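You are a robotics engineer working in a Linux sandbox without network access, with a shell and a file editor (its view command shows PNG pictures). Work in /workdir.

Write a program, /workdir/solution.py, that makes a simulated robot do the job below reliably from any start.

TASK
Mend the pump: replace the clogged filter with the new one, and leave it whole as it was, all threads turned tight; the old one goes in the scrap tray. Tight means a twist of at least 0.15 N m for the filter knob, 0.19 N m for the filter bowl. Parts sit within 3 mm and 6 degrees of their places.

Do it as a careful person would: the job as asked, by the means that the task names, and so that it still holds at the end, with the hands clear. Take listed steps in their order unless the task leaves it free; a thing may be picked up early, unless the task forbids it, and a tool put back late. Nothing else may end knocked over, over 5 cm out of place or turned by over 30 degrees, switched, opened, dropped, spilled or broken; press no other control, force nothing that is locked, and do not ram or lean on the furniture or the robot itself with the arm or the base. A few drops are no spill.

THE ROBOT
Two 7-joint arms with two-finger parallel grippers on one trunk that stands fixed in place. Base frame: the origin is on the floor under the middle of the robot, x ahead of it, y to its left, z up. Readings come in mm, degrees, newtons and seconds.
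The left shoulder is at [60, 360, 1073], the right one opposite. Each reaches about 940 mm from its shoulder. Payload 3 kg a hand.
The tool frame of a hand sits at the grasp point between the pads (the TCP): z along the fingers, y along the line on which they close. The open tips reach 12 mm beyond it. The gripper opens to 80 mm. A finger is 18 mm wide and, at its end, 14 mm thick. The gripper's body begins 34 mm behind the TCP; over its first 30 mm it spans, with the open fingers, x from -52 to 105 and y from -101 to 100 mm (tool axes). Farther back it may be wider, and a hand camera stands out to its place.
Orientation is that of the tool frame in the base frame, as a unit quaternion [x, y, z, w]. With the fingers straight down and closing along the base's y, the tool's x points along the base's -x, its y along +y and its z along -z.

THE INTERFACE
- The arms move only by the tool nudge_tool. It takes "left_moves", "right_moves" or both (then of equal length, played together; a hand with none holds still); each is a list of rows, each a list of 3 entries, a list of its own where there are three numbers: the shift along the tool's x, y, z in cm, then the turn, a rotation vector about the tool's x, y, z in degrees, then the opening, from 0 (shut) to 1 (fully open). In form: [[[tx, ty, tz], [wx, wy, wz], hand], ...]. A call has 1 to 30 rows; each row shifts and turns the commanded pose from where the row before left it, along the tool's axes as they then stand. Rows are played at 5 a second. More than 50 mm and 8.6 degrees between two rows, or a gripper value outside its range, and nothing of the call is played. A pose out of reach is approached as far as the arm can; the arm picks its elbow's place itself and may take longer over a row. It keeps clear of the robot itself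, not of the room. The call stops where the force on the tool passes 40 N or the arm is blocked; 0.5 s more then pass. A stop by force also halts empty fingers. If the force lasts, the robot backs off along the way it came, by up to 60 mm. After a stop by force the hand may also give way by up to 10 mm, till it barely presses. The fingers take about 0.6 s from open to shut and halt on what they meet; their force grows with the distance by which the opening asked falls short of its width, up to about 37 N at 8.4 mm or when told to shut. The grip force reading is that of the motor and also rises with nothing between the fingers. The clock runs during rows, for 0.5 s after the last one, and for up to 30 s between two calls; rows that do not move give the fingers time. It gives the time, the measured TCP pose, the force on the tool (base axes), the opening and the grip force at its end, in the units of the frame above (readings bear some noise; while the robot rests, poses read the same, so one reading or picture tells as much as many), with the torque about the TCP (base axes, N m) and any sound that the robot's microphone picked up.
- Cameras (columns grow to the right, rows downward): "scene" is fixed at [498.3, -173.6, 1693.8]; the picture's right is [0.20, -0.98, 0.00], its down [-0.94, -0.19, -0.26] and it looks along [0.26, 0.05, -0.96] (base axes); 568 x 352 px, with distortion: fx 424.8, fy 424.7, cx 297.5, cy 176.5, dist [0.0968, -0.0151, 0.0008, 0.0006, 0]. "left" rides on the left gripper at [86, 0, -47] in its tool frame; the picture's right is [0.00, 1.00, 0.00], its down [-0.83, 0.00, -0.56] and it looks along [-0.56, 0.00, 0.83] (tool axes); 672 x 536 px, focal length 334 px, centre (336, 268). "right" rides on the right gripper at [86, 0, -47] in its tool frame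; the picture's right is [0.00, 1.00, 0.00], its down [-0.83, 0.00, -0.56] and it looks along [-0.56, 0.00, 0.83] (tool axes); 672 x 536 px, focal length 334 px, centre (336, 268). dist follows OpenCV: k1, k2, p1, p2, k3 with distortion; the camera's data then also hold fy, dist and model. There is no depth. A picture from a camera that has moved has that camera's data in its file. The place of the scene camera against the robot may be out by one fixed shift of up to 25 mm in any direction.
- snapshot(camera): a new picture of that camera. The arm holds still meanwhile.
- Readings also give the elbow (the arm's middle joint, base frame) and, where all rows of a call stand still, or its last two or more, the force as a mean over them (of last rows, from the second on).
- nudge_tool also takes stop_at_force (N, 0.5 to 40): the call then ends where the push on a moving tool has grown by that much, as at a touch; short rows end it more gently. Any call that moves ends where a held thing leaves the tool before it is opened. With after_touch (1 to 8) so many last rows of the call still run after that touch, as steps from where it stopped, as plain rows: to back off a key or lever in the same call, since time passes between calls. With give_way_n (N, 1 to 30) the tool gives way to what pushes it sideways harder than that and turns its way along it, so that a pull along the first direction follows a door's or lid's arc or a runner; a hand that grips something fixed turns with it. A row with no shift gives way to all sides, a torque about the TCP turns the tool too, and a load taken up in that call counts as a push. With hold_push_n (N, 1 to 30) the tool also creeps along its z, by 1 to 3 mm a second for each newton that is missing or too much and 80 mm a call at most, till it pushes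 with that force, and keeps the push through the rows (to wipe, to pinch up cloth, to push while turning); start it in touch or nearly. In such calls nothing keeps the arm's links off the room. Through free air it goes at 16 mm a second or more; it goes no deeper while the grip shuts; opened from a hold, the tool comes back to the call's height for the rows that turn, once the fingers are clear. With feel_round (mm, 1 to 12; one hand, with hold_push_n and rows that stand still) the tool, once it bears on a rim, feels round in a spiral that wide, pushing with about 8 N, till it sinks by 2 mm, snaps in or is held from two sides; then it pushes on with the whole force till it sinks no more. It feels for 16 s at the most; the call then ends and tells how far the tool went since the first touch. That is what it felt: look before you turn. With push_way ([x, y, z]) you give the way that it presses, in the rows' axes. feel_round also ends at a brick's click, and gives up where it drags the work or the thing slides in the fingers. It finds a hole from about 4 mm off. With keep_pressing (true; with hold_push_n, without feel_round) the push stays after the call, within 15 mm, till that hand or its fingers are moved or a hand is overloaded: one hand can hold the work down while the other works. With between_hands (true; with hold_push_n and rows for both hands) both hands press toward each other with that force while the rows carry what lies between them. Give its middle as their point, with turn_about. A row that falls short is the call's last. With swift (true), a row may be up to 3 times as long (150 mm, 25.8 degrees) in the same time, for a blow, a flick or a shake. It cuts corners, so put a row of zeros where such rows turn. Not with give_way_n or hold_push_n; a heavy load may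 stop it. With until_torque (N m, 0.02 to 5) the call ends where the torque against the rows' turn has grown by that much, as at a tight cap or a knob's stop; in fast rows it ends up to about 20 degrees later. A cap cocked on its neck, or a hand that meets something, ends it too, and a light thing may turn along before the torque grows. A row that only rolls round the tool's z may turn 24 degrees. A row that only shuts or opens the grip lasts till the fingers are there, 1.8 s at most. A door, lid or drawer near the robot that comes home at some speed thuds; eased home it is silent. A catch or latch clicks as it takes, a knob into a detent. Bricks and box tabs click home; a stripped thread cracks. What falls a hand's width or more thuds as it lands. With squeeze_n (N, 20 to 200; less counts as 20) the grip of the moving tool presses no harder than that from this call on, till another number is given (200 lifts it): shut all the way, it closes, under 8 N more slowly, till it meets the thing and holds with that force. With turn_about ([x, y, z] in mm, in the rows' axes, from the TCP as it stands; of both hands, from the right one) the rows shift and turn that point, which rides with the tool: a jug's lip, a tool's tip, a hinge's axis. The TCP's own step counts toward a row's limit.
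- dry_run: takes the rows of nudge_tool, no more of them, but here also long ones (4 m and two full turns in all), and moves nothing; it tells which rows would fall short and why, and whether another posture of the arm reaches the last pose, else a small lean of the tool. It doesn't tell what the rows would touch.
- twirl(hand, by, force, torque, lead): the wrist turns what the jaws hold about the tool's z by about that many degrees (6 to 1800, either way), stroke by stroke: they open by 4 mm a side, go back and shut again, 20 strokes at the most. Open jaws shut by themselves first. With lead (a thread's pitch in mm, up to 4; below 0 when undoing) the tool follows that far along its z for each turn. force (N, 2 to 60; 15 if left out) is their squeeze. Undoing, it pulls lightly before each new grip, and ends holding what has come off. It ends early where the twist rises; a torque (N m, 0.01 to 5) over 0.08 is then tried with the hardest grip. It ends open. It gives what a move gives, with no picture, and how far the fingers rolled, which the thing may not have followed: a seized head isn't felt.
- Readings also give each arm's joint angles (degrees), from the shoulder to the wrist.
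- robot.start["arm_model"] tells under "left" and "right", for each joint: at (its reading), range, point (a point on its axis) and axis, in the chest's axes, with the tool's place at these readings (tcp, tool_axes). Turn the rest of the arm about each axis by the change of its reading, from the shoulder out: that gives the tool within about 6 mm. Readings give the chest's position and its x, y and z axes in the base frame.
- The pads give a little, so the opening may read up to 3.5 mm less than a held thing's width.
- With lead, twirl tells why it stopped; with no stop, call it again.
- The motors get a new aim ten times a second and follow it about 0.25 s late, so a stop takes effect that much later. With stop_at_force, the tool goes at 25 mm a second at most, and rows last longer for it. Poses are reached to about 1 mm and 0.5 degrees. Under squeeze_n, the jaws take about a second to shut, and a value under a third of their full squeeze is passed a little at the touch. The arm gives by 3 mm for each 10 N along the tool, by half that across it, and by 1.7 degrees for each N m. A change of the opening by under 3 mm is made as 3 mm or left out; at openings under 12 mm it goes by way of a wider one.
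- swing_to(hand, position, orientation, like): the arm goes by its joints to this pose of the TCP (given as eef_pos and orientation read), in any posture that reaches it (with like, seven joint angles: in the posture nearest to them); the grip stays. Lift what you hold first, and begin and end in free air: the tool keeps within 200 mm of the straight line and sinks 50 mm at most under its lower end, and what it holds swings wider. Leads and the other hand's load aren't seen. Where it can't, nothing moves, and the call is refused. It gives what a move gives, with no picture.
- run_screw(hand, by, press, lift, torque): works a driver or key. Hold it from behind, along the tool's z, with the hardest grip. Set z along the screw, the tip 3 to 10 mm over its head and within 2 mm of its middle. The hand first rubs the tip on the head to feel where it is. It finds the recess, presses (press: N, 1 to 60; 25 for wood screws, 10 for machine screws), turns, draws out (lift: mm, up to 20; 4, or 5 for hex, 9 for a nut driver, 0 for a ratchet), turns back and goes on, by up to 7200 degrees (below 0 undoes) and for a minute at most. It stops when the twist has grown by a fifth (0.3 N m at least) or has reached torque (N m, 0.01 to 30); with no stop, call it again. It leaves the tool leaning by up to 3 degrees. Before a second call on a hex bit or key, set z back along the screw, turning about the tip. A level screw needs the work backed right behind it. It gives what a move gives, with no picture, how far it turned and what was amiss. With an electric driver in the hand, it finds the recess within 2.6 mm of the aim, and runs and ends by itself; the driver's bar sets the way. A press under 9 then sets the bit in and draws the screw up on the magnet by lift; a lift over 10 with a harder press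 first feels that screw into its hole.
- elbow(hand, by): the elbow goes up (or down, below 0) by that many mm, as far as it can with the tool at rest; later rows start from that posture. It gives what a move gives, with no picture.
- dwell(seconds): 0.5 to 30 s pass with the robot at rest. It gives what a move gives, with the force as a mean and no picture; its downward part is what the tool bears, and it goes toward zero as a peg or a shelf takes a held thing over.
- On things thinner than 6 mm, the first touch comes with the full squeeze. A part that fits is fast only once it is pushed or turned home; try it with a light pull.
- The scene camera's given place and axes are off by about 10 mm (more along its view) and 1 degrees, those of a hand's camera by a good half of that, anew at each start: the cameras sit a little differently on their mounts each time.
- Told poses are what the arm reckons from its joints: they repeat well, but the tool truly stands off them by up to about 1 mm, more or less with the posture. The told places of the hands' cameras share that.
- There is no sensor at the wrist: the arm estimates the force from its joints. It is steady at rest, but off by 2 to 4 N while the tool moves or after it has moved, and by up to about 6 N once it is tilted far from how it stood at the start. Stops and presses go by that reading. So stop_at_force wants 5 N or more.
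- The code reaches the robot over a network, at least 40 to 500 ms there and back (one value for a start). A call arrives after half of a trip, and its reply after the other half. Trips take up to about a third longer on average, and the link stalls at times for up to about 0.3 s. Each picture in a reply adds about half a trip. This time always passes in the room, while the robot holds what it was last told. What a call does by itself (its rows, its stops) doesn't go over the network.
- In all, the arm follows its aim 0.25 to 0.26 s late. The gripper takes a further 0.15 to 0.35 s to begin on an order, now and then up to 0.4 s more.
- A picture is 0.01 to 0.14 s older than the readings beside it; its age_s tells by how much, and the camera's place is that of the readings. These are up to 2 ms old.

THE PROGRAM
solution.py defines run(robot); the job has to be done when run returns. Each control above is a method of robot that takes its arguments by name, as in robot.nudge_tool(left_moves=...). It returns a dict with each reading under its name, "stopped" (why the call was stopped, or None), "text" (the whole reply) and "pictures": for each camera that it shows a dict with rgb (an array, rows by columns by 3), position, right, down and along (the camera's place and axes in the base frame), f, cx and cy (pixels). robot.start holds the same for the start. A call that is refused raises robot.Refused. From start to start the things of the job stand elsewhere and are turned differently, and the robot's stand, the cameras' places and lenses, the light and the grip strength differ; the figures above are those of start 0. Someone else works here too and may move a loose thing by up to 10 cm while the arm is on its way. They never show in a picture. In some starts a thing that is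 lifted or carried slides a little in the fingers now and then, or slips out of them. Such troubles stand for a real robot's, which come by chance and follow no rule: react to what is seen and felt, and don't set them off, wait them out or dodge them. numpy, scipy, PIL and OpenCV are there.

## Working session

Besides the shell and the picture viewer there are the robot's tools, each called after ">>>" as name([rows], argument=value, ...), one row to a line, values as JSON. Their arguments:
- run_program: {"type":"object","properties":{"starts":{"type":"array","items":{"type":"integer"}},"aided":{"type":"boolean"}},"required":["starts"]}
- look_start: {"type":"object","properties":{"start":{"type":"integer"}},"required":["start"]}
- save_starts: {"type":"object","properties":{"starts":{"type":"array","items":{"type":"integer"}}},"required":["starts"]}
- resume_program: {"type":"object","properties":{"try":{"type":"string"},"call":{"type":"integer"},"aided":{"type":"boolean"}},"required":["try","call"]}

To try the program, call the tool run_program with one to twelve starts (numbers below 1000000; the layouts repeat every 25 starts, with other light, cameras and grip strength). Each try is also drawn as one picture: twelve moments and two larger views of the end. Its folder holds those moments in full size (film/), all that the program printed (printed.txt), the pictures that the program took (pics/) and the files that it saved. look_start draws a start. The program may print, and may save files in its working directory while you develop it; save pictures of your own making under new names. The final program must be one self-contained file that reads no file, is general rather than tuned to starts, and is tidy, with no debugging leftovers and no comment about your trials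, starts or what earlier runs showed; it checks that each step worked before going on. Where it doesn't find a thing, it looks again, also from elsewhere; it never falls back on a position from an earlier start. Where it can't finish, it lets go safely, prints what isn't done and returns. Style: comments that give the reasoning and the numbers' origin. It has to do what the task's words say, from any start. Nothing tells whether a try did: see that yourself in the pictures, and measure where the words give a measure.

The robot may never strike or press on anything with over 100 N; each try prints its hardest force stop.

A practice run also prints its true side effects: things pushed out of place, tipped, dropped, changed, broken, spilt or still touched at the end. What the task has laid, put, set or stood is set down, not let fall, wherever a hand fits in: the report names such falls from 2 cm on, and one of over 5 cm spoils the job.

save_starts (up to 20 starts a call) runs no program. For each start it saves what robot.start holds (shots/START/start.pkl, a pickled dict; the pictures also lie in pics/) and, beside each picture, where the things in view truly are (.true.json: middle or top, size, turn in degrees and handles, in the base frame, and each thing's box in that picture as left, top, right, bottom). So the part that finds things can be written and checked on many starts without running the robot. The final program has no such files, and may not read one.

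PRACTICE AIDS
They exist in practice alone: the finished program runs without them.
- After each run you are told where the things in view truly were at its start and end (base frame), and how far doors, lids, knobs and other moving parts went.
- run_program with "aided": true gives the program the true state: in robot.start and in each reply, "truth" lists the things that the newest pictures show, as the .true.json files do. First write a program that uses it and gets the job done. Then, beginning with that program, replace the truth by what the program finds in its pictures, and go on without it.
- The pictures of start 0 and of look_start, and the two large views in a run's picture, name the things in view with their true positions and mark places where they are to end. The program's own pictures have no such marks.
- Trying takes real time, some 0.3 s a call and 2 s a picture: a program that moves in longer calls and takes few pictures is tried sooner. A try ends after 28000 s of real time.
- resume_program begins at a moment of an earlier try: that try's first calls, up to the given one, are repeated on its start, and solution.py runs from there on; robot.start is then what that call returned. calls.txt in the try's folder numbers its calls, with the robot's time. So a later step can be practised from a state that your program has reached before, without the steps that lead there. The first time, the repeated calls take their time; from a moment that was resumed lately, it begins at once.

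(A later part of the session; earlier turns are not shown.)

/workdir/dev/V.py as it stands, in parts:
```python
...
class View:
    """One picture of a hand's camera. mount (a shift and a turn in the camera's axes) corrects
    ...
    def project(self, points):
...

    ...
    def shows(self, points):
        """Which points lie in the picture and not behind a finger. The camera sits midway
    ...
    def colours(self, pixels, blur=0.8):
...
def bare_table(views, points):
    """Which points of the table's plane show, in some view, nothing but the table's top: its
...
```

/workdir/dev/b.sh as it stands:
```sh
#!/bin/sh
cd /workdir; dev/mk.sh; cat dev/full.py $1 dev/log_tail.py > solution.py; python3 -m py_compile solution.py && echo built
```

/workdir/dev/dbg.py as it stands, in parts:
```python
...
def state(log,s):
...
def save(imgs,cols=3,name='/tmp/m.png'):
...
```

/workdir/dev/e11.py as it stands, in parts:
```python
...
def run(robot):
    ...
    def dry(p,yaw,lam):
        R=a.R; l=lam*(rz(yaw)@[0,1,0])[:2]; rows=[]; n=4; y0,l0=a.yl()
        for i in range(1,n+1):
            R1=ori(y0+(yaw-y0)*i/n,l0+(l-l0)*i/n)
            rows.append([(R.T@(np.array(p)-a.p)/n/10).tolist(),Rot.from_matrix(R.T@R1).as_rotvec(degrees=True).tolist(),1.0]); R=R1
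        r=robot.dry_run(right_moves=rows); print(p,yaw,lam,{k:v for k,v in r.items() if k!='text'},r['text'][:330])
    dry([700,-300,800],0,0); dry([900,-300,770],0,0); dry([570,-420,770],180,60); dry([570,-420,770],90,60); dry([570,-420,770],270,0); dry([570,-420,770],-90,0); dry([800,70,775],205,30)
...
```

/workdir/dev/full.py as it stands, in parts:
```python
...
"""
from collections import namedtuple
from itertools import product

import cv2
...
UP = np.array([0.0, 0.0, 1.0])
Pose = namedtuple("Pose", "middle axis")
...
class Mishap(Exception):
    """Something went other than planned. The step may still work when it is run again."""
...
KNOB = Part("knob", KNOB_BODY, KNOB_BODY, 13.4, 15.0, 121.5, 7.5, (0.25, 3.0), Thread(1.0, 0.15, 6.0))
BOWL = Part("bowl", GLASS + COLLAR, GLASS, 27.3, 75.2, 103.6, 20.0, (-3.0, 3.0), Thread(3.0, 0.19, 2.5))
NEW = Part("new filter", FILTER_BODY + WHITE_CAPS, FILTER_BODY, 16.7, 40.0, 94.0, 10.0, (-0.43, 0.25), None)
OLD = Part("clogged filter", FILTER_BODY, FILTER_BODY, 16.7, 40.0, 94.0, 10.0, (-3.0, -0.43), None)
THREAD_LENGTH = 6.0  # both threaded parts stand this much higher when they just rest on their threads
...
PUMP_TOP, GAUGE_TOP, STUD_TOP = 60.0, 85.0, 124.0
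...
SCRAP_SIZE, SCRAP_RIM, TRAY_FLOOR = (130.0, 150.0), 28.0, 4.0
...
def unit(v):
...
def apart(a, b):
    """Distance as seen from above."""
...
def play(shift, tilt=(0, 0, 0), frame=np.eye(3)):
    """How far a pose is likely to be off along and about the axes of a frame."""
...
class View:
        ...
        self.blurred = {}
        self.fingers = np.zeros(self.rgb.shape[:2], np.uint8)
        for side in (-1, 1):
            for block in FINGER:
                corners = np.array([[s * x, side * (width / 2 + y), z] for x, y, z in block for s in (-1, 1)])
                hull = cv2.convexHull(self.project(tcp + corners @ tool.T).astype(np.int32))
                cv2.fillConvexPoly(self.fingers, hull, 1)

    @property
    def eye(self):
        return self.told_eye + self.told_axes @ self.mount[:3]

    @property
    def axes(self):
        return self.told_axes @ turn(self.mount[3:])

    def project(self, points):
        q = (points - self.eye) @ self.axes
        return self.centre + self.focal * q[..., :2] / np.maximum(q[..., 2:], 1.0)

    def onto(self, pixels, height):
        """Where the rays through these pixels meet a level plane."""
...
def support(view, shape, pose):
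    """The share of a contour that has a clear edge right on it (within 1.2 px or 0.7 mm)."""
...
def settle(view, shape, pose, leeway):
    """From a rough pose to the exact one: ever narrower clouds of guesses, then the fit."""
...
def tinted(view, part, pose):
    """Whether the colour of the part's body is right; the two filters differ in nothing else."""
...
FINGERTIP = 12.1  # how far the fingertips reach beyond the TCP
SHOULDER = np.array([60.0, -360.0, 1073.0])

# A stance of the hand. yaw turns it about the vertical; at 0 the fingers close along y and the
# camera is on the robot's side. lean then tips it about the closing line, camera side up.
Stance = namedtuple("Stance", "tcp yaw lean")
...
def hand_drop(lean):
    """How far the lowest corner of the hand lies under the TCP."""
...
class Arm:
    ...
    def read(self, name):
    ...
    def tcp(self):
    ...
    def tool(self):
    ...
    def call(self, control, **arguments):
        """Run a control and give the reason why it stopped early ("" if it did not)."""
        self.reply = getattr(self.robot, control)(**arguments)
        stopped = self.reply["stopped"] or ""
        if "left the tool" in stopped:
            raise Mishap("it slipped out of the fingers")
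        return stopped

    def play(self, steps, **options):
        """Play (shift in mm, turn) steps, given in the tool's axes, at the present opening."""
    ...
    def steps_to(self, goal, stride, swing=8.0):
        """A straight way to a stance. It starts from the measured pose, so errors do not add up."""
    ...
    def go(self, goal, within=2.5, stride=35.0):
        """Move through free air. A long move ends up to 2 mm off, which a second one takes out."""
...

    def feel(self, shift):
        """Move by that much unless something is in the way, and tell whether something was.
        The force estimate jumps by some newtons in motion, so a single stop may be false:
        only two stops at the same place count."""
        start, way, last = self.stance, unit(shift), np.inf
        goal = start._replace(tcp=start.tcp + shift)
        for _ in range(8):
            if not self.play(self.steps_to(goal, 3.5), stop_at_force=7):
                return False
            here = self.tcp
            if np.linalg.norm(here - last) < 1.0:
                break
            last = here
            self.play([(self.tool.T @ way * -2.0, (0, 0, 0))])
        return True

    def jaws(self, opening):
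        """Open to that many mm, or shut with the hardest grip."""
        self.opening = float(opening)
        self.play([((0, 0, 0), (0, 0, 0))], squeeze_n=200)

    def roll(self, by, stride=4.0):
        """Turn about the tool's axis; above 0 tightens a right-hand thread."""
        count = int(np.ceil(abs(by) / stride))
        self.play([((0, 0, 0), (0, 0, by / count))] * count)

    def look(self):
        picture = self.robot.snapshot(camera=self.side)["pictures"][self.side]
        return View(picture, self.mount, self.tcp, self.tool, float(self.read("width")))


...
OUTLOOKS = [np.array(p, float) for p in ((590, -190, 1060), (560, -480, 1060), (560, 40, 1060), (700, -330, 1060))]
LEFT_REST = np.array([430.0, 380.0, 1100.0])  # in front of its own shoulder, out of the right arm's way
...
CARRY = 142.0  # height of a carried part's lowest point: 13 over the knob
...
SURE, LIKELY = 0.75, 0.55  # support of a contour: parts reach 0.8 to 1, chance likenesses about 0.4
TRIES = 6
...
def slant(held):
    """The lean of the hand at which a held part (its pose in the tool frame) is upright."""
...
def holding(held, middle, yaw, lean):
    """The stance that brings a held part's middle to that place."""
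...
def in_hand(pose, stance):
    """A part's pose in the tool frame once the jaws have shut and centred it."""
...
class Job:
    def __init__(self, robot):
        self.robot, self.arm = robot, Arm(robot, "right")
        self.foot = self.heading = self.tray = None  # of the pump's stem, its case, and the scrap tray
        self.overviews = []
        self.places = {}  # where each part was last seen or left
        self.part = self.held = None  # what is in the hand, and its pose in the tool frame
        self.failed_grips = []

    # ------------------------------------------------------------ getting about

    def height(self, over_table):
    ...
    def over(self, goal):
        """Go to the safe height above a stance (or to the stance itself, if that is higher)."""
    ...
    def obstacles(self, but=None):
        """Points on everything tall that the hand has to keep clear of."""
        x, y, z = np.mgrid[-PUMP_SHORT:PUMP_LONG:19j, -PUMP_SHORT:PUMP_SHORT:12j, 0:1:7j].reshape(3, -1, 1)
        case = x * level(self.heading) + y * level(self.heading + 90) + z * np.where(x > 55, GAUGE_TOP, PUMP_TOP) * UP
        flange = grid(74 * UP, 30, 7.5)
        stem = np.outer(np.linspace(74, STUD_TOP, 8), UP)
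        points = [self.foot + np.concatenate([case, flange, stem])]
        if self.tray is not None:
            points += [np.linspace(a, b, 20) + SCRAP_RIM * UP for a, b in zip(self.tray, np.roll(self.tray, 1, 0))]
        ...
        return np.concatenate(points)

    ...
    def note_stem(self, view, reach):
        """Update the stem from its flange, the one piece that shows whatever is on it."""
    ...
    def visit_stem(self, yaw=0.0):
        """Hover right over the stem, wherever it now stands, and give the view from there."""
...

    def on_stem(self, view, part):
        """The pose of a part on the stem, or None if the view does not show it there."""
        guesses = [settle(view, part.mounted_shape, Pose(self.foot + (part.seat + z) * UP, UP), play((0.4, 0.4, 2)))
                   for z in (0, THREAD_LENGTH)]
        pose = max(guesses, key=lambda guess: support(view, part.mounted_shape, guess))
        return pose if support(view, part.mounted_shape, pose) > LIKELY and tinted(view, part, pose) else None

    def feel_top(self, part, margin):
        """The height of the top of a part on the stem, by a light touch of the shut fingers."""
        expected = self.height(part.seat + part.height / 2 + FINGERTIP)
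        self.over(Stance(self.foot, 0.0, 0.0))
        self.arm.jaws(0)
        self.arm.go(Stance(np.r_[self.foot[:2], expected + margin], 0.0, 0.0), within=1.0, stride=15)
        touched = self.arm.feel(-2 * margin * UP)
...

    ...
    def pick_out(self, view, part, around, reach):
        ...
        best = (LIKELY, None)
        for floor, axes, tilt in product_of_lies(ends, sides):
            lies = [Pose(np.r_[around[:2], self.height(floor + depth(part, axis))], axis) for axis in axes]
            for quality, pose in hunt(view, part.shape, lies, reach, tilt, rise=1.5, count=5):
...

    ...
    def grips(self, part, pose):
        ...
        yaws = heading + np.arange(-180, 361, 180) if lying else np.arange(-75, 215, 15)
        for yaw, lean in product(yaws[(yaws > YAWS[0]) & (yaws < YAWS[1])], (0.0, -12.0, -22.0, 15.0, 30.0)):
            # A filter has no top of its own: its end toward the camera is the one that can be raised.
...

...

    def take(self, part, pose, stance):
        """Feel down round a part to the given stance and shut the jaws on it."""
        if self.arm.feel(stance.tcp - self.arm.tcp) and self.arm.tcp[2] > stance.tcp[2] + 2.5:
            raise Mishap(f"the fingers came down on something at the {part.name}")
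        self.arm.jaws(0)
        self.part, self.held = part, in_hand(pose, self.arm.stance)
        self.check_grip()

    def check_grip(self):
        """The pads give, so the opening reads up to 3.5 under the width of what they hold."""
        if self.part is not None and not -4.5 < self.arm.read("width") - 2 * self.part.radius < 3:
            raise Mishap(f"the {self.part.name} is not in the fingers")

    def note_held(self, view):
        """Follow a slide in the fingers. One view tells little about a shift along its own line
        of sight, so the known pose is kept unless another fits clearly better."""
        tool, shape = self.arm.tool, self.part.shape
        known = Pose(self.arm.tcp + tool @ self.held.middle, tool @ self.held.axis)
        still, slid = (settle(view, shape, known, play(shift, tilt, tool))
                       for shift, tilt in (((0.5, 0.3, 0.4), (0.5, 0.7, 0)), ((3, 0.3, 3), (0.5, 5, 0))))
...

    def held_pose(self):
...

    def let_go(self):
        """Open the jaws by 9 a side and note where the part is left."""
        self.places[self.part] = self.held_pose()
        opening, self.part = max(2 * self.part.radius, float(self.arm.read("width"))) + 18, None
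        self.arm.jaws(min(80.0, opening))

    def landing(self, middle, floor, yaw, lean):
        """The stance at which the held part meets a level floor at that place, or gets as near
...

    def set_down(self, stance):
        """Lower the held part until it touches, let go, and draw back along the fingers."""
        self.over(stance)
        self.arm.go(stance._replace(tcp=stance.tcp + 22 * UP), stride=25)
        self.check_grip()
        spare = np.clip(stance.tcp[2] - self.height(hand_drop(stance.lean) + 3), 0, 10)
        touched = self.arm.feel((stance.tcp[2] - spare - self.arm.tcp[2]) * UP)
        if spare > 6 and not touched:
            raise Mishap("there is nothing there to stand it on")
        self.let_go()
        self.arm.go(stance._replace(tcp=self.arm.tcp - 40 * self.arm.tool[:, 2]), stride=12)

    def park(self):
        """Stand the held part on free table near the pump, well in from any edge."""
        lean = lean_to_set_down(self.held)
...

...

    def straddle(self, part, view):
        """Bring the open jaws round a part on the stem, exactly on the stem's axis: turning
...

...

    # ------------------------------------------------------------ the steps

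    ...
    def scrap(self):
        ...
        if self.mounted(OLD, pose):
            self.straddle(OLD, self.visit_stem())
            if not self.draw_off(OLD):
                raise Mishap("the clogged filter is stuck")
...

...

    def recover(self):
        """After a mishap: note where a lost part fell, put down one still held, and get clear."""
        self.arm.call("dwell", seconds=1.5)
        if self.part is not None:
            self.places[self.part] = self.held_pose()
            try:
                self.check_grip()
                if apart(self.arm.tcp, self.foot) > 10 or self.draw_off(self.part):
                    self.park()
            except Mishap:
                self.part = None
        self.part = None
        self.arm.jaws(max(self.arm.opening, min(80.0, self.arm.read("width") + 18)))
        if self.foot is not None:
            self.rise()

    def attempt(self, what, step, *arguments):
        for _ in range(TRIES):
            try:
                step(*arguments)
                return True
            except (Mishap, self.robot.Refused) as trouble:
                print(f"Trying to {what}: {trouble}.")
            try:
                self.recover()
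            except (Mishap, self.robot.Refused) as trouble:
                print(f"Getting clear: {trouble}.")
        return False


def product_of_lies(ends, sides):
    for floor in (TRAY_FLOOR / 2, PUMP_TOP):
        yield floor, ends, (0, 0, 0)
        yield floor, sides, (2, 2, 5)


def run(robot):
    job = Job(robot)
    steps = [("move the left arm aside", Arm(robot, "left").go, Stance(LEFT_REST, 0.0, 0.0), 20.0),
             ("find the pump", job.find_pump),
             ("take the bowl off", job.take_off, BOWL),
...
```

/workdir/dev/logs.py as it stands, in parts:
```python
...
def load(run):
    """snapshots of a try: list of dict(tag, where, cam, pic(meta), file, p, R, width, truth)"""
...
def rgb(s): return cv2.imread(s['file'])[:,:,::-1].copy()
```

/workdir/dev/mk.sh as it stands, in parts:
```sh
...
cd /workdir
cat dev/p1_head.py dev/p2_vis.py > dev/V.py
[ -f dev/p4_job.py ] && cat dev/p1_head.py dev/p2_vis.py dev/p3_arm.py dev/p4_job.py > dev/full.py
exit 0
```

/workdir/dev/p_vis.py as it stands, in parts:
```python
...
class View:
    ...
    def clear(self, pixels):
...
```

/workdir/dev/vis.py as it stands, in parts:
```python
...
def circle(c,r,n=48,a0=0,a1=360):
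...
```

```bash
cd /workdir; cp -r dev /tmp/dev_backup_1; python3 - <<'EOF'
def edit(p, pairs):
    s=open(p).read()
    for a,b in pairs:
        assert s.count(a)==1,(s.count(a),a)
        s=s.replace(a,b)
    open(p,'w').write(s)
def between(p,start,end,new):
    s=open(p).read(); i=s.index(start); j=s.index(end,i) if end else len(s)
    open(p,'w').write(s[:i]+new+s[j:])

between('dev/p3_arm.py','    def feel(self','    def jaws(','''    def feel(self, shift, slack=0.0):
        """Move by that much unless something is in the way, and tell whether something was.
        The force estimate jumps by some newtons in motion, so a stop may be false: it counts
        if it is within slack of the way's end, where it was expected, or if it comes twice."""
        goal, last = self.stance._replace(tcp=self.tcp + shift), np.inf
        for _ in range(8):
            if not self.play(self.steps_to(goal, 3.5), stop_at_force=7):
                return False
            if np.linalg.norm(self.tcp - last) < 1.0 or np.linalg.norm(self.tcp - goal.tcp) < slack:
                break
            last = self.tcp
            self.play([(self.tool.T @ unit(shift) * -2.0, STILL)])
        return True

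''')
edit('dev/p3_arm.py',[("self.play([((0, 0, 0), (0, 0, 0))], squeeze_n=200)","self.play([(STILL, STILL)], squeeze_n=200)"),
 ("self.play([((0, 0, 0), (0, 0, by / count))] * count)","self.play([(STILL, (0, 0, by / count))] * count)"),
 ("SHOULDER = np.array([60.0, -360.0, 1073.0])\n","SHOULDER = np.array([60.0, -360.0, 1073.0])\nSTILL = (0.0, 0.0, 0.0)\n"),
 ('''    @property
    def stance(self):''','''    @property
    def width(self):
        return float(self.read("width"))

    @property
    def stance(self):'''),
 ('float(self.read("width")))\n','self.width)\n'),
])
J='dev/p4_job.py'
edit(J,[("        self.failed_grips = []\n\n    # ---","        self.failed_grips = []  # yaws that did not work for the part now wanted\n        self.clutter = []  # points at which the hand met something unforeseen\n\n    # ---"),
 ("        points = [self.foot + np.concatenate([case, flange, stem])]\n","        points = [self.foot + np.concatenate([case, flange, stem]), np.reshape(self.clutter, (-1, 3))]\n"),
 ("(0.0, -12.0, -22.0, 15.0, 30.0)","(0.0, -12.0, -22.0, 15.0, 30.0, 45.0)"),
])
between(J,'    def on_stem(','    def feel_top(','''    def on_stem(self, view, part):
        """The pose of a part on the stem, or None if the view does not show it there. It may be
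        home, rest on its thread, or have fallen back askew, which has to fit clearly better."""
        shape, guesses = part.mounted_shape, []
        for rise, leeway, handicap in ((0, play((0.4, 0.4, 2)), 0), (THREAD_LENGTH, play((0.4, 0.4, 2)), 0),
                                       (THREAD_LENGTH + 2, play((2.5, 2.5, 2), (4, 4, 0)), 0.15)):
            pose = settle(view, shape, Pose(self.foot + (part.seat + rise) * UP, UP), leeway)
            guesses.append((support(view, shape, pose) - handicap, pose))
        quality, pose = max(guesses, key=lambda guess: guess[0])
        return pose if quality > LIKELY and tinted(view, part, pose) else None

''')
between(J,'    def take(self','    def note_held(','''    def take(self, part, pose, stance):
        """Feel down round a part to the given stance and shut the jaws on it."""
        if not self.arm.feel(stance.tcp - self.arm.tcp, 2.5):
            self.arm.go(stance, within=0.7)
        elif self.arm.tcp[2] > stance.tcp[2] + 2.5:
            raise Mishap(f"the fingers came down on something at the {part.name}")
        self.arm.jaws(0)
        if not -4.5 < self.arm.width - 2 * part.radius < 3:  # the pads give by up to 3.5
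            raise Mishap(f"the fingers did not shut on the {part.name}")
        self.part, self.held = part, in_hand(pose, self.arm.stance)

    def lost_grip(self):
        return self.part is not None and self.arm.width < self.part.radius / 2

    def check_grip(self):
        if self.lost_grip():
            raise Mishap(f"the {self.part.name} is no longer in the fingers")

''')
between(J,'    def let_go(self','    def landing(','''    def let_go(self):
        """Open the jaws by 9 a side, and note where the part is left if there was one."""
        if self.part is not None:
            self.places[self.part], self.part = self.held_pose(), None
        self.arm.jaws(min(80.0, self.arm.width + 18))

''')
between(J,'    def set_down(self','    def park(','''    def set_down(self, stance):
        """Lower the held part until it touches, let go, and draw back along the fingers."""
        self.over(stance)
        self.arm.go(stance._replace(tcp=stance.tcp + 35 * UP), stride=25)
        self.check_grip()
        spare = np.clip(stance.tcp[2] - self.height(hand_drop(stance.lean) + 3), 0, 10)
        touched = self.arm.feel((stance.tcp[2] - spare - self.arm.tcp[2]) * UP, spare + 3)
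        if self.arm.tcp[2] > stance.tcp[2] + 10 or spare > 6 and not touched:
            self.clutter.append(self.held_pose().middle)
            raise Mishap(f"the place for the {self.part.name} is not as it looked")
        self.let_go()
        self.arm.go(stance._replace(tcp=self.arm.tcp - 40 * self.arm.tool[:, 2]), stride=12)

''')
between(J,'    def straddle(self','    # ------------------------------------------------------------ the steps','''    def straddle(self, part, yaw=0.0):
        """Grip a part on the stem exactly on the stem's axis: turning about any other line
        would drag the pump along. Gives how far the part stands over its seat."""
        pose = self.on_stem(self.visit_stem(yaw), part)
        if pose is None:
            raise Mishap(f"the {part.name} is not on the pump")
        self.places[part] = pose
        middle = np.r_[self.foot[:2], pose.middle[2]]
        self.arm.opening = min(80.0, 2 * part.radius + 22)
        self.arm.go(Stance(middle + (part.height / 2 + 20) * UP, yaw, 0.0), within=1.0, stride=15)
        self.take(part, pose, Stance(middle + part.grip * UP, yaw, 0.0))
        return pose.middle[2] - self.height(part.seat)

    def twirl(self, way):
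        """A minute of strokes on (way 1) or off (-1) the thread; gives why they ended early.
        The squeeze is light, so that the pads slip before the pump is turned."""
        part, self.part = self.part, None
        stopped = self.arm.call("twirl", hand=self.arm.side, by=1800 * way, force=18, lead=way * part.thread.pitch,
                                **({"torque": part.thread.tight} if way > 0 else {}))
        if "come off" in stopped:
            self.arm.jaws(0)
            self.part = part
        else:
            self.arm.jaws(min(80.0, 2 * part.radius + 18))
        return stopped

    def draw_off(self):
        """Lift the held part off the stem; False, with the jaws open, if it is still fast.
        The pull is watched, as the pump is light enough to come up with it."""
        if self.arm.feel(12 * UP):
            self.let_go()
            return False
        self.rise()
        return True

    def unscrew(self, part):
        """Undo a part and lift it off."""
        for _ in range(TRIES):
            above = self.straddle(part)
            if above > THREAD_LENGTH - 1:
                if self.draw_off():
                    return
                self.straddle(part)
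            elif above < 1.5:
                self.arm.roll(-40)  # a tight thread wants the hardest grip until it is slack
            if "come off" in self.twirl(-1) and self.draw_off():
                return
        raise Mishap(f"the {part.name} does not come off")

    def line_up(self):
        """Bring the held part upright over the stem, with both seen in one picture."""
        for _ in range(TRIES):
            stance = holding(self.held, self.foot + (CARRY + self.part.height / 2) * UP, 0.0, slant(self.held))
            if apart(self.arm.tcp, stance.tcp) > 10:
                self.over(stance)
            self.arm.go(stance, within=1.0)
            self.check_grip()
            view = self.arm.look()
            self.note_held(view)
            if not self.note_stem(view, 10):
                self.visit_stem()
            elif apart(self.held_pose().middle, self.foot) < 3 and abs(slant(self.held) - stance.lean) < 3:
                return
        raise Mishap(f"the {self.part.name} cannot be lined up")

    def lower_onto_stem(self):
        """Lower the held part onto the stem as far as it goes by itself, and let go."""
        self.line_up()
        part, lean = self.part, slant(self.held)
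        rest = part.seat + (THREAD_LENGTH if part.thread else 0)
        # The knob would fall off the stud's tip, 4 over its rest; the others are caught by then.
        leeway = 2.0 if part is KNOB else 5.0
        self.arm.go(holding(self.held, self.foot + (CARRY - 6 + part.height / 2) * UP, 0.0, lean), within=0.5)
        self.arm.feel(holding(self.held, self.foot + (rest - 8) * UP, 0.0, lean).tcp - self.arm.tcp, 8 + leeway)
        for _ in range(2):
            if self.held_pose().middle[2] > self.height(rest + leeway):
                self.arm.play([(STILL, STILL)] * 3, hold_push_n=8, feel_round=4)
        self.check_grip()
        if self.held_pose().middle[2] < self.height(rest + leeway):
            self.let_go()
        elif self.draw_off():
            raise Mishap(f"the {part.name} does not go onto the stem")

    def screw_home(self, part):
        """Run a part down its thread until the twist rises and a touch finds it at its seat.
        One that gets no lower has caught askew or not at all, and is taken off for a new start."""
        above = np.inf
        for _ in range(TRIES):
            self.straddle(part)
            twist_rose = self.twirl(1)
            before, above = above, self.feel_top(part, 15.0) - self.height(part.seat + part.height / 2)
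            if twist_rose and above < 1.0:
                return
            if above > max(1.0, before - 0.5):
                self.unscrew(part)
                break
        raise Mishap(f"the {part.name} does not run down its thread")

    def tighten(self, part):
        """Turn in small steps until the twist, read at rest, is twice what the task asks. That
        covers the error of the reading and is half of what would turn the whole pump."""
        self.straddle(part, yaw=120.0)  # from here the wrist has half a turn to go
        twists, twist = [0.0, 0.0], 0.0
        while len(twists) < 30 and twist < 2 * part.thread.tight:
            self.arm.roll(part.thread.stride)
            twists.append(self.arm.read("torque")[2])
            twist = max(twist, np.mean(twists[-3:]))
        self.let_go()
        self.rise()
        if twist < 1.6 * part.thread.tight:  # a weak grip may slip a little short of the aim
            raise Mishap(f"the {part.name} does not get tight")
        print(f"The {part.name} took a twist of {twist:.2f} N m.")

''')
edit(J,[('''            self.straddle(OLD, self.visit_stem())
            if not self.draw_off(OLD):''','''            self.straddle(OLD)
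            if not self.draw_off():''')])
between(J,'    def recover(self',None,'''    def recover(self):
        """After a mishap: note where a lost part fell, put down one still held, and get clear."""
        self.arm.call("dwell", seconds=1.5)  # what fell has to come to rest
        if self.part is None or self.lost_grip():
            self.let_go()
        elif apart(self.arm.tcp, self.foot) > 15 or self.draw_off():
            self.park()
        if self.foot is not None:
            self.rise()

    def attempt(self, what, step, *arguments):
        for again in range(TRIES):
            try:
                if again:
                    self.recover()
                step(*arguments)
                return True
            except (Mishap, self.robot.Refused) as trouble:
                print(f"Trying to {what}: {trouble}.")
        return False

    def let_go_here(self):
        """The last resort for a part that could not be parked: stand it on what lies below."""
        if self.part is not None and not self.lost_grip():
            self.arm.feel((self.height(hand_drop(self.arm.stance.lean) + 3) - self.arm.tcp[2]) * UP)
        self.let_go()
        self.rise()

    def withdraw(self):
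        self.over(Stance(OUTLOOKS[0], 0.0, 0.0))


def run(robot):
    job = Job(robot)
    steps = [("move the left arm aside", Arm(robot, "left").go, Stance(LEFT_REST, 0.0, 0.0), 20.0),
             ("find the pump", job.find_pump),
             ("take the bowl off", job.take_off, BOWL),
             ("take the knob off", job.take_off, KNOB),
             ("put the clogged filter in the scrap tray", job.scrap),
             ("put the new filter on", job.put_on, NEW),
             ("screw the knob on tight", job.put_on, KNOB),
             ("screw the bowl on tight", job.put_on, BOWL),
             ("take the hand away", job.withdraw)]
    for number, step in enumerate(steps):
        if not job.attempt(*step):
            for last_resort in (job.recover, job.let_go_here):
                with suppress(Mishap, robot.Refused):
                    last_resort()
            print("Not done: " + "; ".join(what for what, *_ in steps[number:]) + ".")
            return
    print("Done: the filter is changed, and knob and bowl are tight.")
''')
edit(J,[("        for floor, axes, tilt in product_of_lies(ends, sides):\n","        for floor, (axes, tilt) in product((TRAY_FLOOR / 2, PUMP_TOP), ((ends, STILL), (sides, (2, 2, 5)))):\n")])
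edit('dev/p1_head.py',[("from collections import namedtuple\n","from collections import namedtuple\nfrom contextlib import suppress\n")])
EOF
grep -n "open_up\|read(\"width\")" dev/p4_job.py dev/p3_arm.py; dev/b.sh; python3 -m pyflakes dev/full.py 2>&1 | head
```

```text
dev/p3_arm.py:60:        return float(self.read("width"))
built
python3.13: No module named pyflakes
```

>>> run_program(starts=[1,9,15,16,17,18], aided=true)

```text
start 1: the program ran to its end; ended at 834 s after 310 calls; force stops 0; side effects: none; picture: runs/021_start1/film.png
truly, at the start (base frame, mm): vacuum therapy pump middle [720.0, -186.0, 802.0], turned -106.0 degrees; filter middle [816.0, -446.0, 764.0], turned -103.0 degrees; filter knob middle [710.0, -221.0, 861.0], turned -106.0 degrees; filter bowl middle [710.0, -221.0, 844.0], turned -106.0 degrees; clogged filter middle [710.0, -221.0, 834.0], turned -106.0 degrees; scrap top [842.0, 23.0, 744.0], turned -89.0 degrees; scrap tray middle [842.0, 23.0, 754.0], turned -89.0 degrees
truly, at the end (base frame, mm): vacuum therapy pump middle [718.0, -187.0, 802.0], turned -105.0 degrees; filter middle [709.0, -223.0, 834.0], turned -108.0 degrees; filter knob middle [709.0, -222.0, 861.0], turned 163.0 degrees; filter bowl middle [709.0, -222.0, 844.0], turned 76.0 degrees; clogged filter middle [831.0, 21.0, 764.0], turned -111.0 degrees; scrap top [842.0, 23.0, 744.0], turned -89.0 degrees
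The knob took a twist of 0.31 N m.
The bowl took a twist of 0.39 N m.
Done: the filter is changed, and knob and bowl are tight.

start 9: the program ran to its end; ended at 1030 s after 380 calls; force stops 0; side effects: none; picture: runs/021_start9/film.png
truly, at the start (base frame, mm): vacuum therapy pump middle [735.0, -146.0, 802.0], turned -80.0 degrees; filter middle [747.0, -383.0, 764.0], turned -107.0 degrees; filter knob middle [741.0, -182.0, 861.0], turned -80.0 degrees; filter bowl middle [741.0, -182.0, 844.0], turned -80.0 degrees; clogged filter middle [741.0, -182.0, 834.0], turned -80.0 degrees; scrap top [828.0, 104.0, 744.0], turned -69.0 degrees; scrap tray middle [828.0, 104.0, 754.0], turned -69.0 degrees
truly, at the end (base frame, mm): vacuum therapy pump middle [737.0, -142.0, 802.0], turned -75.0 degrees; filter middle [746.0, -177.0, 834.0], turned -109.0 degrees; filter knob middle [746.0, -177.0, 861.0], turned -171.0 degrees; filter bowl middle [746.0, -177.0, 844.0], turned -157.0 degrees; clogged filter middle [810.0, 89.0, 764.0], turned -76.0 degrees; scrap top [828.0, 104.0, 744.0], turned -69.0 degrees; spares tray middle [808.0, -370.0, 746.0], turned -107.0 degrees
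Trying to take the bowl off: it slipped out of the fingers.
Trying to take the bowl off: it slipped out of the fingers.
The knob took a twist of 0.32 N m.
The bowl took a twist of 0.49 N m.
Done: the filter is changed, and knob and bowl are tight.

start 15: the program ran to its end; ended at 892 s after 288 calls; force stops 0; side effects: none; picture: runs/021_start15/film.png
truly, at the start (base frame, mm): vacuum therapy pump middle [656.0, -222.0, 802.0], turned -121.0 degrees; filter middle [750.0, -498.0, 764.0], turned -101.0 degrees; filter knob middle [637.0, -253.0, 861.0], turned -121.0 degrees; filter bowl middle [637.0, -253.0, 844.0], turned -121.0 degrees; clogged filter middle [637.0, -253.0, 834.0], turned -121.0 degrees; scrap top [838.0, -17.0, 744.0], turned -95.0 degrees
truly, at the end (base frame, mm): vacuum therapy pump middle [655.0, -222.0, 802.0], turned -122.0 degrees; filter middle [635.0, -253.0, 834.0], turned -102.0 degrees; filter knob middle [636.0, -253.0, 861.0], turned 168.0 degrees; filter bowl middle [636.0, -253.0, 844.0], turned 59.0 degrees; clogged filter middle [809.0, -18.0, 764.0], turned -127.0 degrees; scrap top [838.0, -17.0, 744.0], turned -95.0 degrees; scrap tray middle [838.0, -17.0, 754.0], turned -95.0 degrees
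The knob took a twist of 0.32 N m.
The bowl took a twist of 0.46 N m.
Done: the filter is changed, and knob and bowl are tight.

start 16: the program ran to its end; ended at 872 s after 300 calls; force stops 0; side effects: none; picture: runs/021_start16/film.png
truly, at the start (base frame, mm): vacuum therapy pump middle [716.0, -137.0, 802.0], turned -31.0 degrees; filter middle [736.0, -423.0, 764.0], turned -82.0 degrees; filter knob middle [747.0, -156.0, 861.0], turned -31.0 degrees; filter bowl middle [747.0, -156.0, 844.0], turned -31.0 degrees; clogged filter middle [747.0, -156.0, 834.0], turned -31.0 degrees; scrap top [776.0, 70.0, 744.0], turned -91.0 degrees
truly, at the end (base frame, mm): vacuum therapy pump middle [717.0, -137.0, 802.0], turned -33.0 degrees; filter middle [747.0, -156.0, 834.0], turned -84.0 degrees; filter knob middle [747.0, -156.0, 861.0], turned -104.0 degrees; filter bowl middle [747.0, -156.0, 844.0], turned -38.0 degrees; clogged filter middle [764.0, 71.0, 764.0], turned -31.0 degrees; scrap top [776.0, 70.0, 744.0], turned -91.0 degrees; spares tray middle [786.0, -386.0, 746.0], turned -82.0 degrees; scrap tray middle [776.0, 70.0, 754.0], turned -91.0 degrees
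The knob took a twist of 0.31 N m.
The bowl took a twist of 0.50 N m.
Done: the filter is changed, and knob and bowl are tight.

start 17: the program ran to its end; ended at 1135 s after 213 calls; force stops 0; side effects: vf knob on the floor; picture: runs/021_start17/film.png
truly, at the start (base frame, mm): vacuum therapy pump middle [745.0, -132.0, 802.0], turned -45.0 degrees; filter middle [779.0, -410.0, 764.0], turned -81.0 degrees; filter knob middle [770.0, -157.0, 861.0], turned -45.0 degrees; filter bowl middle [770.0, -157.0, 844.0], turned -45.0 degrees; clogged filter middle [770.0, -157.0, 834.0], turned -45.0 degrees; scrap top [829.0, 87.0, 744.0], turned -96.0 degrees
truly, at the end (base frame, mm): vacuum therapy pump middle [746.0, -130.0, 802.0], turned -42.0 degrees; filter middle [779.0, -410.0, 764.0], turned -81.0 degrees; filter knob middle [-74.0, -529.0, 13.0], turned 113.0 degrees; filter bowl middle [650.0, -281.0, 777.0], turned 43.0 degrees; clogged filter middle [773.0, -154.0, 834.0], turned -42.0 degrees; scrap top [829.0, 87.0, 744.0], turned -96.0 degrees; spares tray middle [828.0, -372.0, 746.0], turned -81.0 degrees; ribbed pale wheel middle [800.0, -630.0, 750.0], turned 9.0 degrees
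Trying to take the knob off: it slipped out of the fingers.
Trying to take the knob off: the knob is not to be seen.
Trying to take the knob off: the knob is not to be seen.
Trying to take the knob off: the knob is not to be seen.
Trying to take the knob off: the knob is not to be seen.
Trying to take the knob off: the knob is not to be seen.
Not done: take the knob off; put the clogged filter in the scrap tray; put the new filter on; screw the knob on tight; screw the bowl on tight; take the hand away.

start 18: the program ran to its end; ended at 934 s after 357 calls; force stops 0; side effects: none; picture: runs/021_start18/film.png
truly, at the start (base frame, mm): vacuum therapy pump middle [684.0, -120.0, 802.0], turned -131.0 degrees; filter middle [755.0, -417.0, 764.0], turned -80.0 degrees; filter knob middle [661.0, -147.0, 861.0], turned -131.0 degrees; filter bowl middle [661.0, -147.0, 844.0], turned -131.0 degrees; clogged filter middle [661.0, -147.0, 834.0], turned -131.0 degrees; scrap top [814.0, 97.0, 744.0], turned -64.0 degrees; scrap tray middle [814.0, 97.0, 754.0], turned -64.0 degrees
truly, at the end (base frame, mm): vacuum therapy pump middle [684.0, -120.0, 802.0], turned -132.0 degrees; filter middle [660.0, -148.0, 834.0], turned -80.0 degrees; filter knob middle [660.0, -147.0, 861.0], turned 25.0 degrees; filter bowl middle [660.0, -147.0, 844.0], turned 46.0 degrees; clogged filter middle [786.0, 84.0, 764.0], turned -100.0 degrees; scrap top [814.0, 97.0, 744.0], turned -64.0 degrees; spares tray middle [804.0, -378.0, 746.0], turned -80.0 degrees
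The knob took a twist of 0.42 N m.
The bowl took a twist of 0.48 N m.
Done: the filter is changed, and knob and bowl are tight.
```

```bash
cd /workdir; for r in 17 9; do python3 - <<EOF
import pickle,subprocess
log=pickle.load(open('runs/021_start$r/log.pkl','rb'))
for i,(n,kw,rep) in enumerate(log):
    if 'left the tool' in (rep.get('stopped') or ''):
        print(subprocess.run(['python3','dev/trace.py','runs/021_start$r',str(i-6),str(i+6),'-f'],capture_output=True,text=True).stdout.replace('nudge ',''))
        print(len(kw['right_moves']),kw['right_moves'][0],rep['stopped'], rep['text'][-300:])
EOF
done | cut -c1-260
```

```text
87 twirl twirl<unscrew<take_off t=352 p=[ 771.7 -152.8  880.2] y=-140 l=0 w=26.3 F=[-1.  -2.  -1.4] Tz=-0.05 STOP it has come off its thread and is still held
88 jaws<twirl<unscrew<take_off t=353 p=[ 771.7 -152.9  880.2] y=-140 l=0 w=26.3 F=[-1.2 -2.3 -1.3] Tz=-0.04
89 feel<draw_off<unscrew<take_off t=355 p=[ 771.8 -152.6  891.8] y=-140 l=0 w=26.3 F=[-1.3 -1.3  1. ] Tz=-0.05
90 go<rise<draw_off<unscrew<take_off t=355 p=[ 771.8 -152.8  897.3] y=-140 l=1 w=26.3 F=[-2.3 -0.7  0.4] Tz=-0.03
91 dry x1 OK
92 go<over<set_down<park<take_off t=362 p=[ 549.9 -139.4  897. ] y=0 l=0 w=26.3 F=[-1.3 -0.9 -0.8] Tz=-0.07
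93 go<set_down<park<take_off t=363 p=[ 549.7 -139.8  837.6] y=-0 l=0 w=0.0 F=[ 0.2 -0.5  0.7] Tz=-0.02 STOP stopped in row 3 (right hand): the held thing left the tool;
94 dwell recover t=365 p=[ 549.8 -139.9  837.3] y=-0 l=0 w=0.0 F=[ 0.1 -0.8 -0.4] Tz=0.04
95 jaws<let_go<recover t=367 p=[ 549.9 -139.9  837.3] y=-0 l=0 w=17.9 F=[ 0.3 -0.7 -0.5] Tz=0.03
96 go<rise<recover t=368 p=[ 549.7 -140.   931.1] y=-0 l=0 w=17.9 F=[-1.4 -0.8 -1.9] Tz=-0.01
97 go<over<find<take_off t=369 p=[ 549.4 -140.2  940. ] y=0 l=0 w=17.9 F=[-0.2 -1.4 -1.8] Tz=-0.02
98 snaps find<take_off foot=[ 772.6 -152.2  740.2] P[746,-130,802]y-42 N[779,-410,764] K[-74,-529,13]t90 B[650,-281,777] O[773,-154,834]
99 go<over<find<take_off t=382 p=[ 549.5 -140.4  980.2] y=160 l=0 w=17.9 F=[ 0.  -1.2 -1.6] Tz=-0.01

5 [[0.009049596988933737, -0.020524200060250058, 2.1323276974199747], [0.2289753620249197, -0.022874270240191633, 0.021635710043136296], 0.0] stopped in row 3 (right hand): the held thing left the tool; the commanded pose is now the measured one 338.9]
right joints allow a turn about the tool's z of: [130.0, -270.0]
chest position: [-0.0, 0.1, 1073.2]
chest axes: [[1.0, 0.0001, 0.0], [-0.0001, 1.0, 0.0], [0.0, 0.0, 1.0]]
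heard: thud, thud
stopped in row 3 (right hand): the held thing left the tool; the commanded pose is now the measured one
55 go<take<straddle<unscrew<take_off t=169 p=[ 747.4 -176.4  870.6] y=0 l=0 w=76.6 F=[-0.7 -1.2 -0.9] Tz=0.06
56 go<take<straddle<unscrew<take_off t=170 p=[ 747.3 -175.   869.9] y=-0 l=0 w=76.6 F=[1.7 0.  0.2] Tz=0.07
57 jaws<take<straddle<unscrew<take_off t=172 p=[ 747.5 -174.9  869.2] y=-0 l=0 w=54.8 F=[ 1.9  0.7 -0.1] Tz=0.12
58 twirl twirl<unscrew<take_off t=181 p=[ 747.6 -174.9  875.7] y=-130 l=0 w=54.8 F=[ 1.9  1.  -0.5] Tz=0.08 STOP it has come off its thread and is still held
59 jaws<twirl<unscrew<take_off t=182 p=[ 747.6 -174.9  875.5] y=-130 l=0 w=54.8 F=[ 1.9  0.9 -0.5] Tz=0.08
60 feel<draw_off<unscrew<take_off t=184 p=[ 747.7 -174.8  887.8] y=-130 l=0 w=54.8 F=[ 0.8 -1.2 -1.3] Tz=0.0
61 go<rise<draw_off<unscrew<take_off t=186 p=[ 747.7 -175.3  940.1] y=-130 l=0 w=44.7 F=[ 2.8 -0.9 -0.8] Tz=-0.06 STOP stopped in row 3 (right hand): the held thing left the tool;
62 dwell recover t=188 p=[ 747.7 -175.3  940.1] y=-130 l=0 w=0.0 F=[ 2.7 -0.9 -0.8] Tz=-0.06
63 jaws<let_go<recover t=189 p=[ 747.7 -175.2  940.1] y=-130 l=0 w=18.1 F=[ 2.7 -0.8 -0.8] Tz=-0.06
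64 go<over<visit_stem<find<take_off t=196 p=[ 747.6 -175.1  931.3] y=0 l=0 w=18.1 F=[-1.2  1.3 -1. ] Tz=-0.12
65 snaps visit_stem<find<take_off foot=[ 747.  -175.5  740.3] P[737,-140,802]y-73 N[747,-383,764] K[747,-175,861] B[747,-175,850] O[747,-175,834]
66 go<over<visit_stem<straddle<unscrew<take_off t=198 p=[ 747.3 -175.5  930.4] y=0 l=0 w=18.1 F=[-0.9  0.3 -0.4] Tz=-0.06
67 snaps visit_stem<straddle<unscrew<take_off foot=[ 746.9 -175.4  740.3] P[737,-140,802]y-73 N[747,-383,764] K[747,-175,861] B[747,-175,850] O[747,-175,834]

3 [[-0.006011011915918813, 0.004787501200042829, -1.7182163091905327], [0.15964203386537126, -7.780593964381746e-07, -0.0005584931449868487], 0.0] stopped in row 3 (right hand): the held thing left the tool; the commanded pose is now the measured one t_elbow: 
right joints allow a turn about the tool's z of: [340.0, -20.0]
chest position: [0.1, -0.1, 1073.1]
chest axes: [[1.0, 0.0, 0.0], [0.0, 1.0, 0.0], [0.0, 0.0, 1.0]]
stopped in row 3 (right hand): the held thing left the tool; the commanded pose is now the measured one
69 feel<take<straddle<unscrew<take_off t=203 p=[ 747.8 -175.7  869.6] y=-0 l=0 w=76.9 F=[1.1 0.6 0.9] Tz=-0.03
70 go<take<straddle<unscrew<take_off t=204 p=[ 746.7 -175.7  869.6] y=-0 l=0 w=76.9 F=[2.3 0.1 0.9] Tz=-0.05
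71 jaws<take<straddle<unscrew<take_off t=206 p=[ 746.8 -175.2  869.8] y=-0 l=0 w=54.6 F=[2.3 0.6 1.3] Tz=-0.06
72 feel<draw_off<unscrew<take_off t=207 p=[ 746.8 -175.2  869.9] y=-0 l=0 w=54.6 F=[-0.3  0.   1.3] Tz=-0.03 STOP stopped in row 3 (right hand): the force on the tool changed
73 feel<draw_off<unscrew<take_off t=208 p=[ 747.1 -175.2  869.8] y=-0 l=0 w=54.6 F=[-1.  -0.2  4.6] Tz=-0.04
74 feel<draw_off<unscrew<take_off t=210 p=[ 746.9 -176.   879.8] y=-0 l=0 w=54.6 F=[ 0.3  0.8 -0.5] Tz=0.0
75 go<rise<draw_off<unscrew<take_off t=211 p=[ 746.7 -174.9  939.8] y=-0 l=0 w=44.5 F=[ 1.5 -0.7 -1. ] Tz=-0.03 STOP stopped in row 4 (right hand): the held thing left the tool;
76 dwell recover t=213 p=[ 746.5 -174.7  940. ] y=-0 l=0 w=0.0 F=[ 2.  -1.8 -0.2] Tz=0.03
77 jaws<let_go<recover t=215 p=[ 746.5 -174.7  940. ] y=-0 l=0 w=18.1 F=[ 2.1 -1.9 -0.2] Tz=0.03
78 go<over<visit_stem<find<take_off t=216 p=[ 746.9 -175.6  930.4] y=-0 l=0 w=18.1 F=[ 0.7 -1.   0.7] Tz=0.1
79 snaps visit_stem<find<take_off foot=[ 747.1 -175.5  740.3] P[737,-141,802]y-73 N[747,-383,764] K[747,-175,861] B[747,-175,850] O[747,-175,834]
80 go<over<visit_stem<straddle<unscrew<take_off t=218 p=[ 746.9 -175.8  930.1] y=-0 l=0 w=18.1 F=[ 1.5 -0.3  0.2] Tz=0.11
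81 snaps visit_stem<straddle<unscrew<take_off foot=[ 747.  -175.5  740.3] P[737,-141,802]y-73 N[747,-383,764] K[747,-175,861] B[747,-175,850] O[747,-175,834]

4 [[0.00301097617332551, 0.003004960236915269, -1.5039825985760924], [0.11447647079037307, 2.2895225287015344e-07, 0.0002291823524277856], 0.0] stopped in row 4 (right hand): the held thing left the tool; the commanded pose is now the measured one 0, 1278.8]
right joints allow a turn about the tool's z of: [110.0, -250.0]
chest position: [0.2, -0.1, 1073.1]
chest axes: [[1.0, -0.0001, -0.0001], [0.0001, 1.0, -0.0001], [0.0001, 0.0001, 1.0]]
stopped in row 4 (right hand): the held thing left the tool; the commanded pose is now the measured one
```

View /workdir/runs/021_start17/film.png

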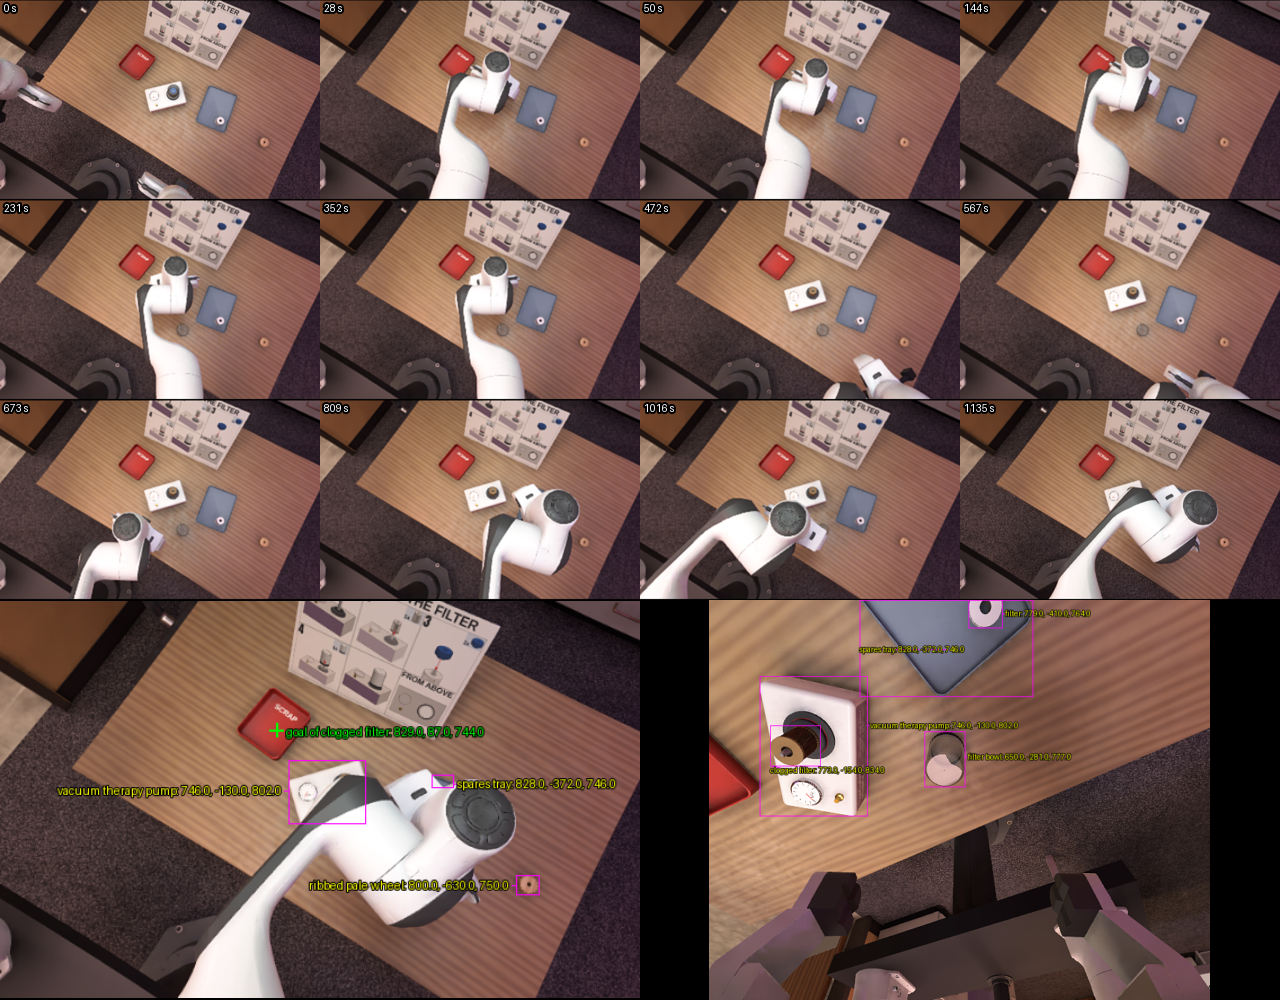

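```bash
cd /workdir; cat > /tmp/a.py <<'EOF'
from dbg import *
ims=[]
for run in ('runs/021_start17','runs/021_start15','runs/021_start9','runs/018_start3'):
    log,S=load(run)
    ov=[S[0],[s for s in S if s['tag'].startswith('survey')][0]]
    job,_=state(log,S[8])
    views=[View(dict(s['pic'],rgb=rgb(s)),job.arm.mount,s['p'],s['R'],s['width']) for s in ov]
    X,Y=np.meshgrid(np.arange(1050,250,-2.),np.arange(250,-850,-2.),indexing='ij')
    P=np.c_[X.ravel(),Y.ravel(),np.full(X.size,job.foot[2])]
    img=np.zeros((len(P),3))
    for v in views[::-1]:
        sh=v.shows(P); img[sh]=v.colours(v.project(P))[sh]
    bare=bare_table(views,P)
    img[~bare]*=[0.5,0.5,1.0]
    img=np.clip(img.reshape(*X.shape,3)*1.3,0,255).astype(np.uint8).copy()
    def px(p): return (int((250-p[1])/2),int((1050-p[0])/2))
    for n,kw,rep in log:
        if kw.get('_tag','').startswith('go<set_down<park'):
            cv2.circle(img,px(rep['right_eef_pos']),7,(0,255,0),2)
    for r in (430,700,803): cv2.circle(img,px(SHOULDER),r//2,(255,255,0),1)
    ims.append(img)
save(ims,2)
EOF
dev/py /tmp/a.py
```

```text
(no output)
```

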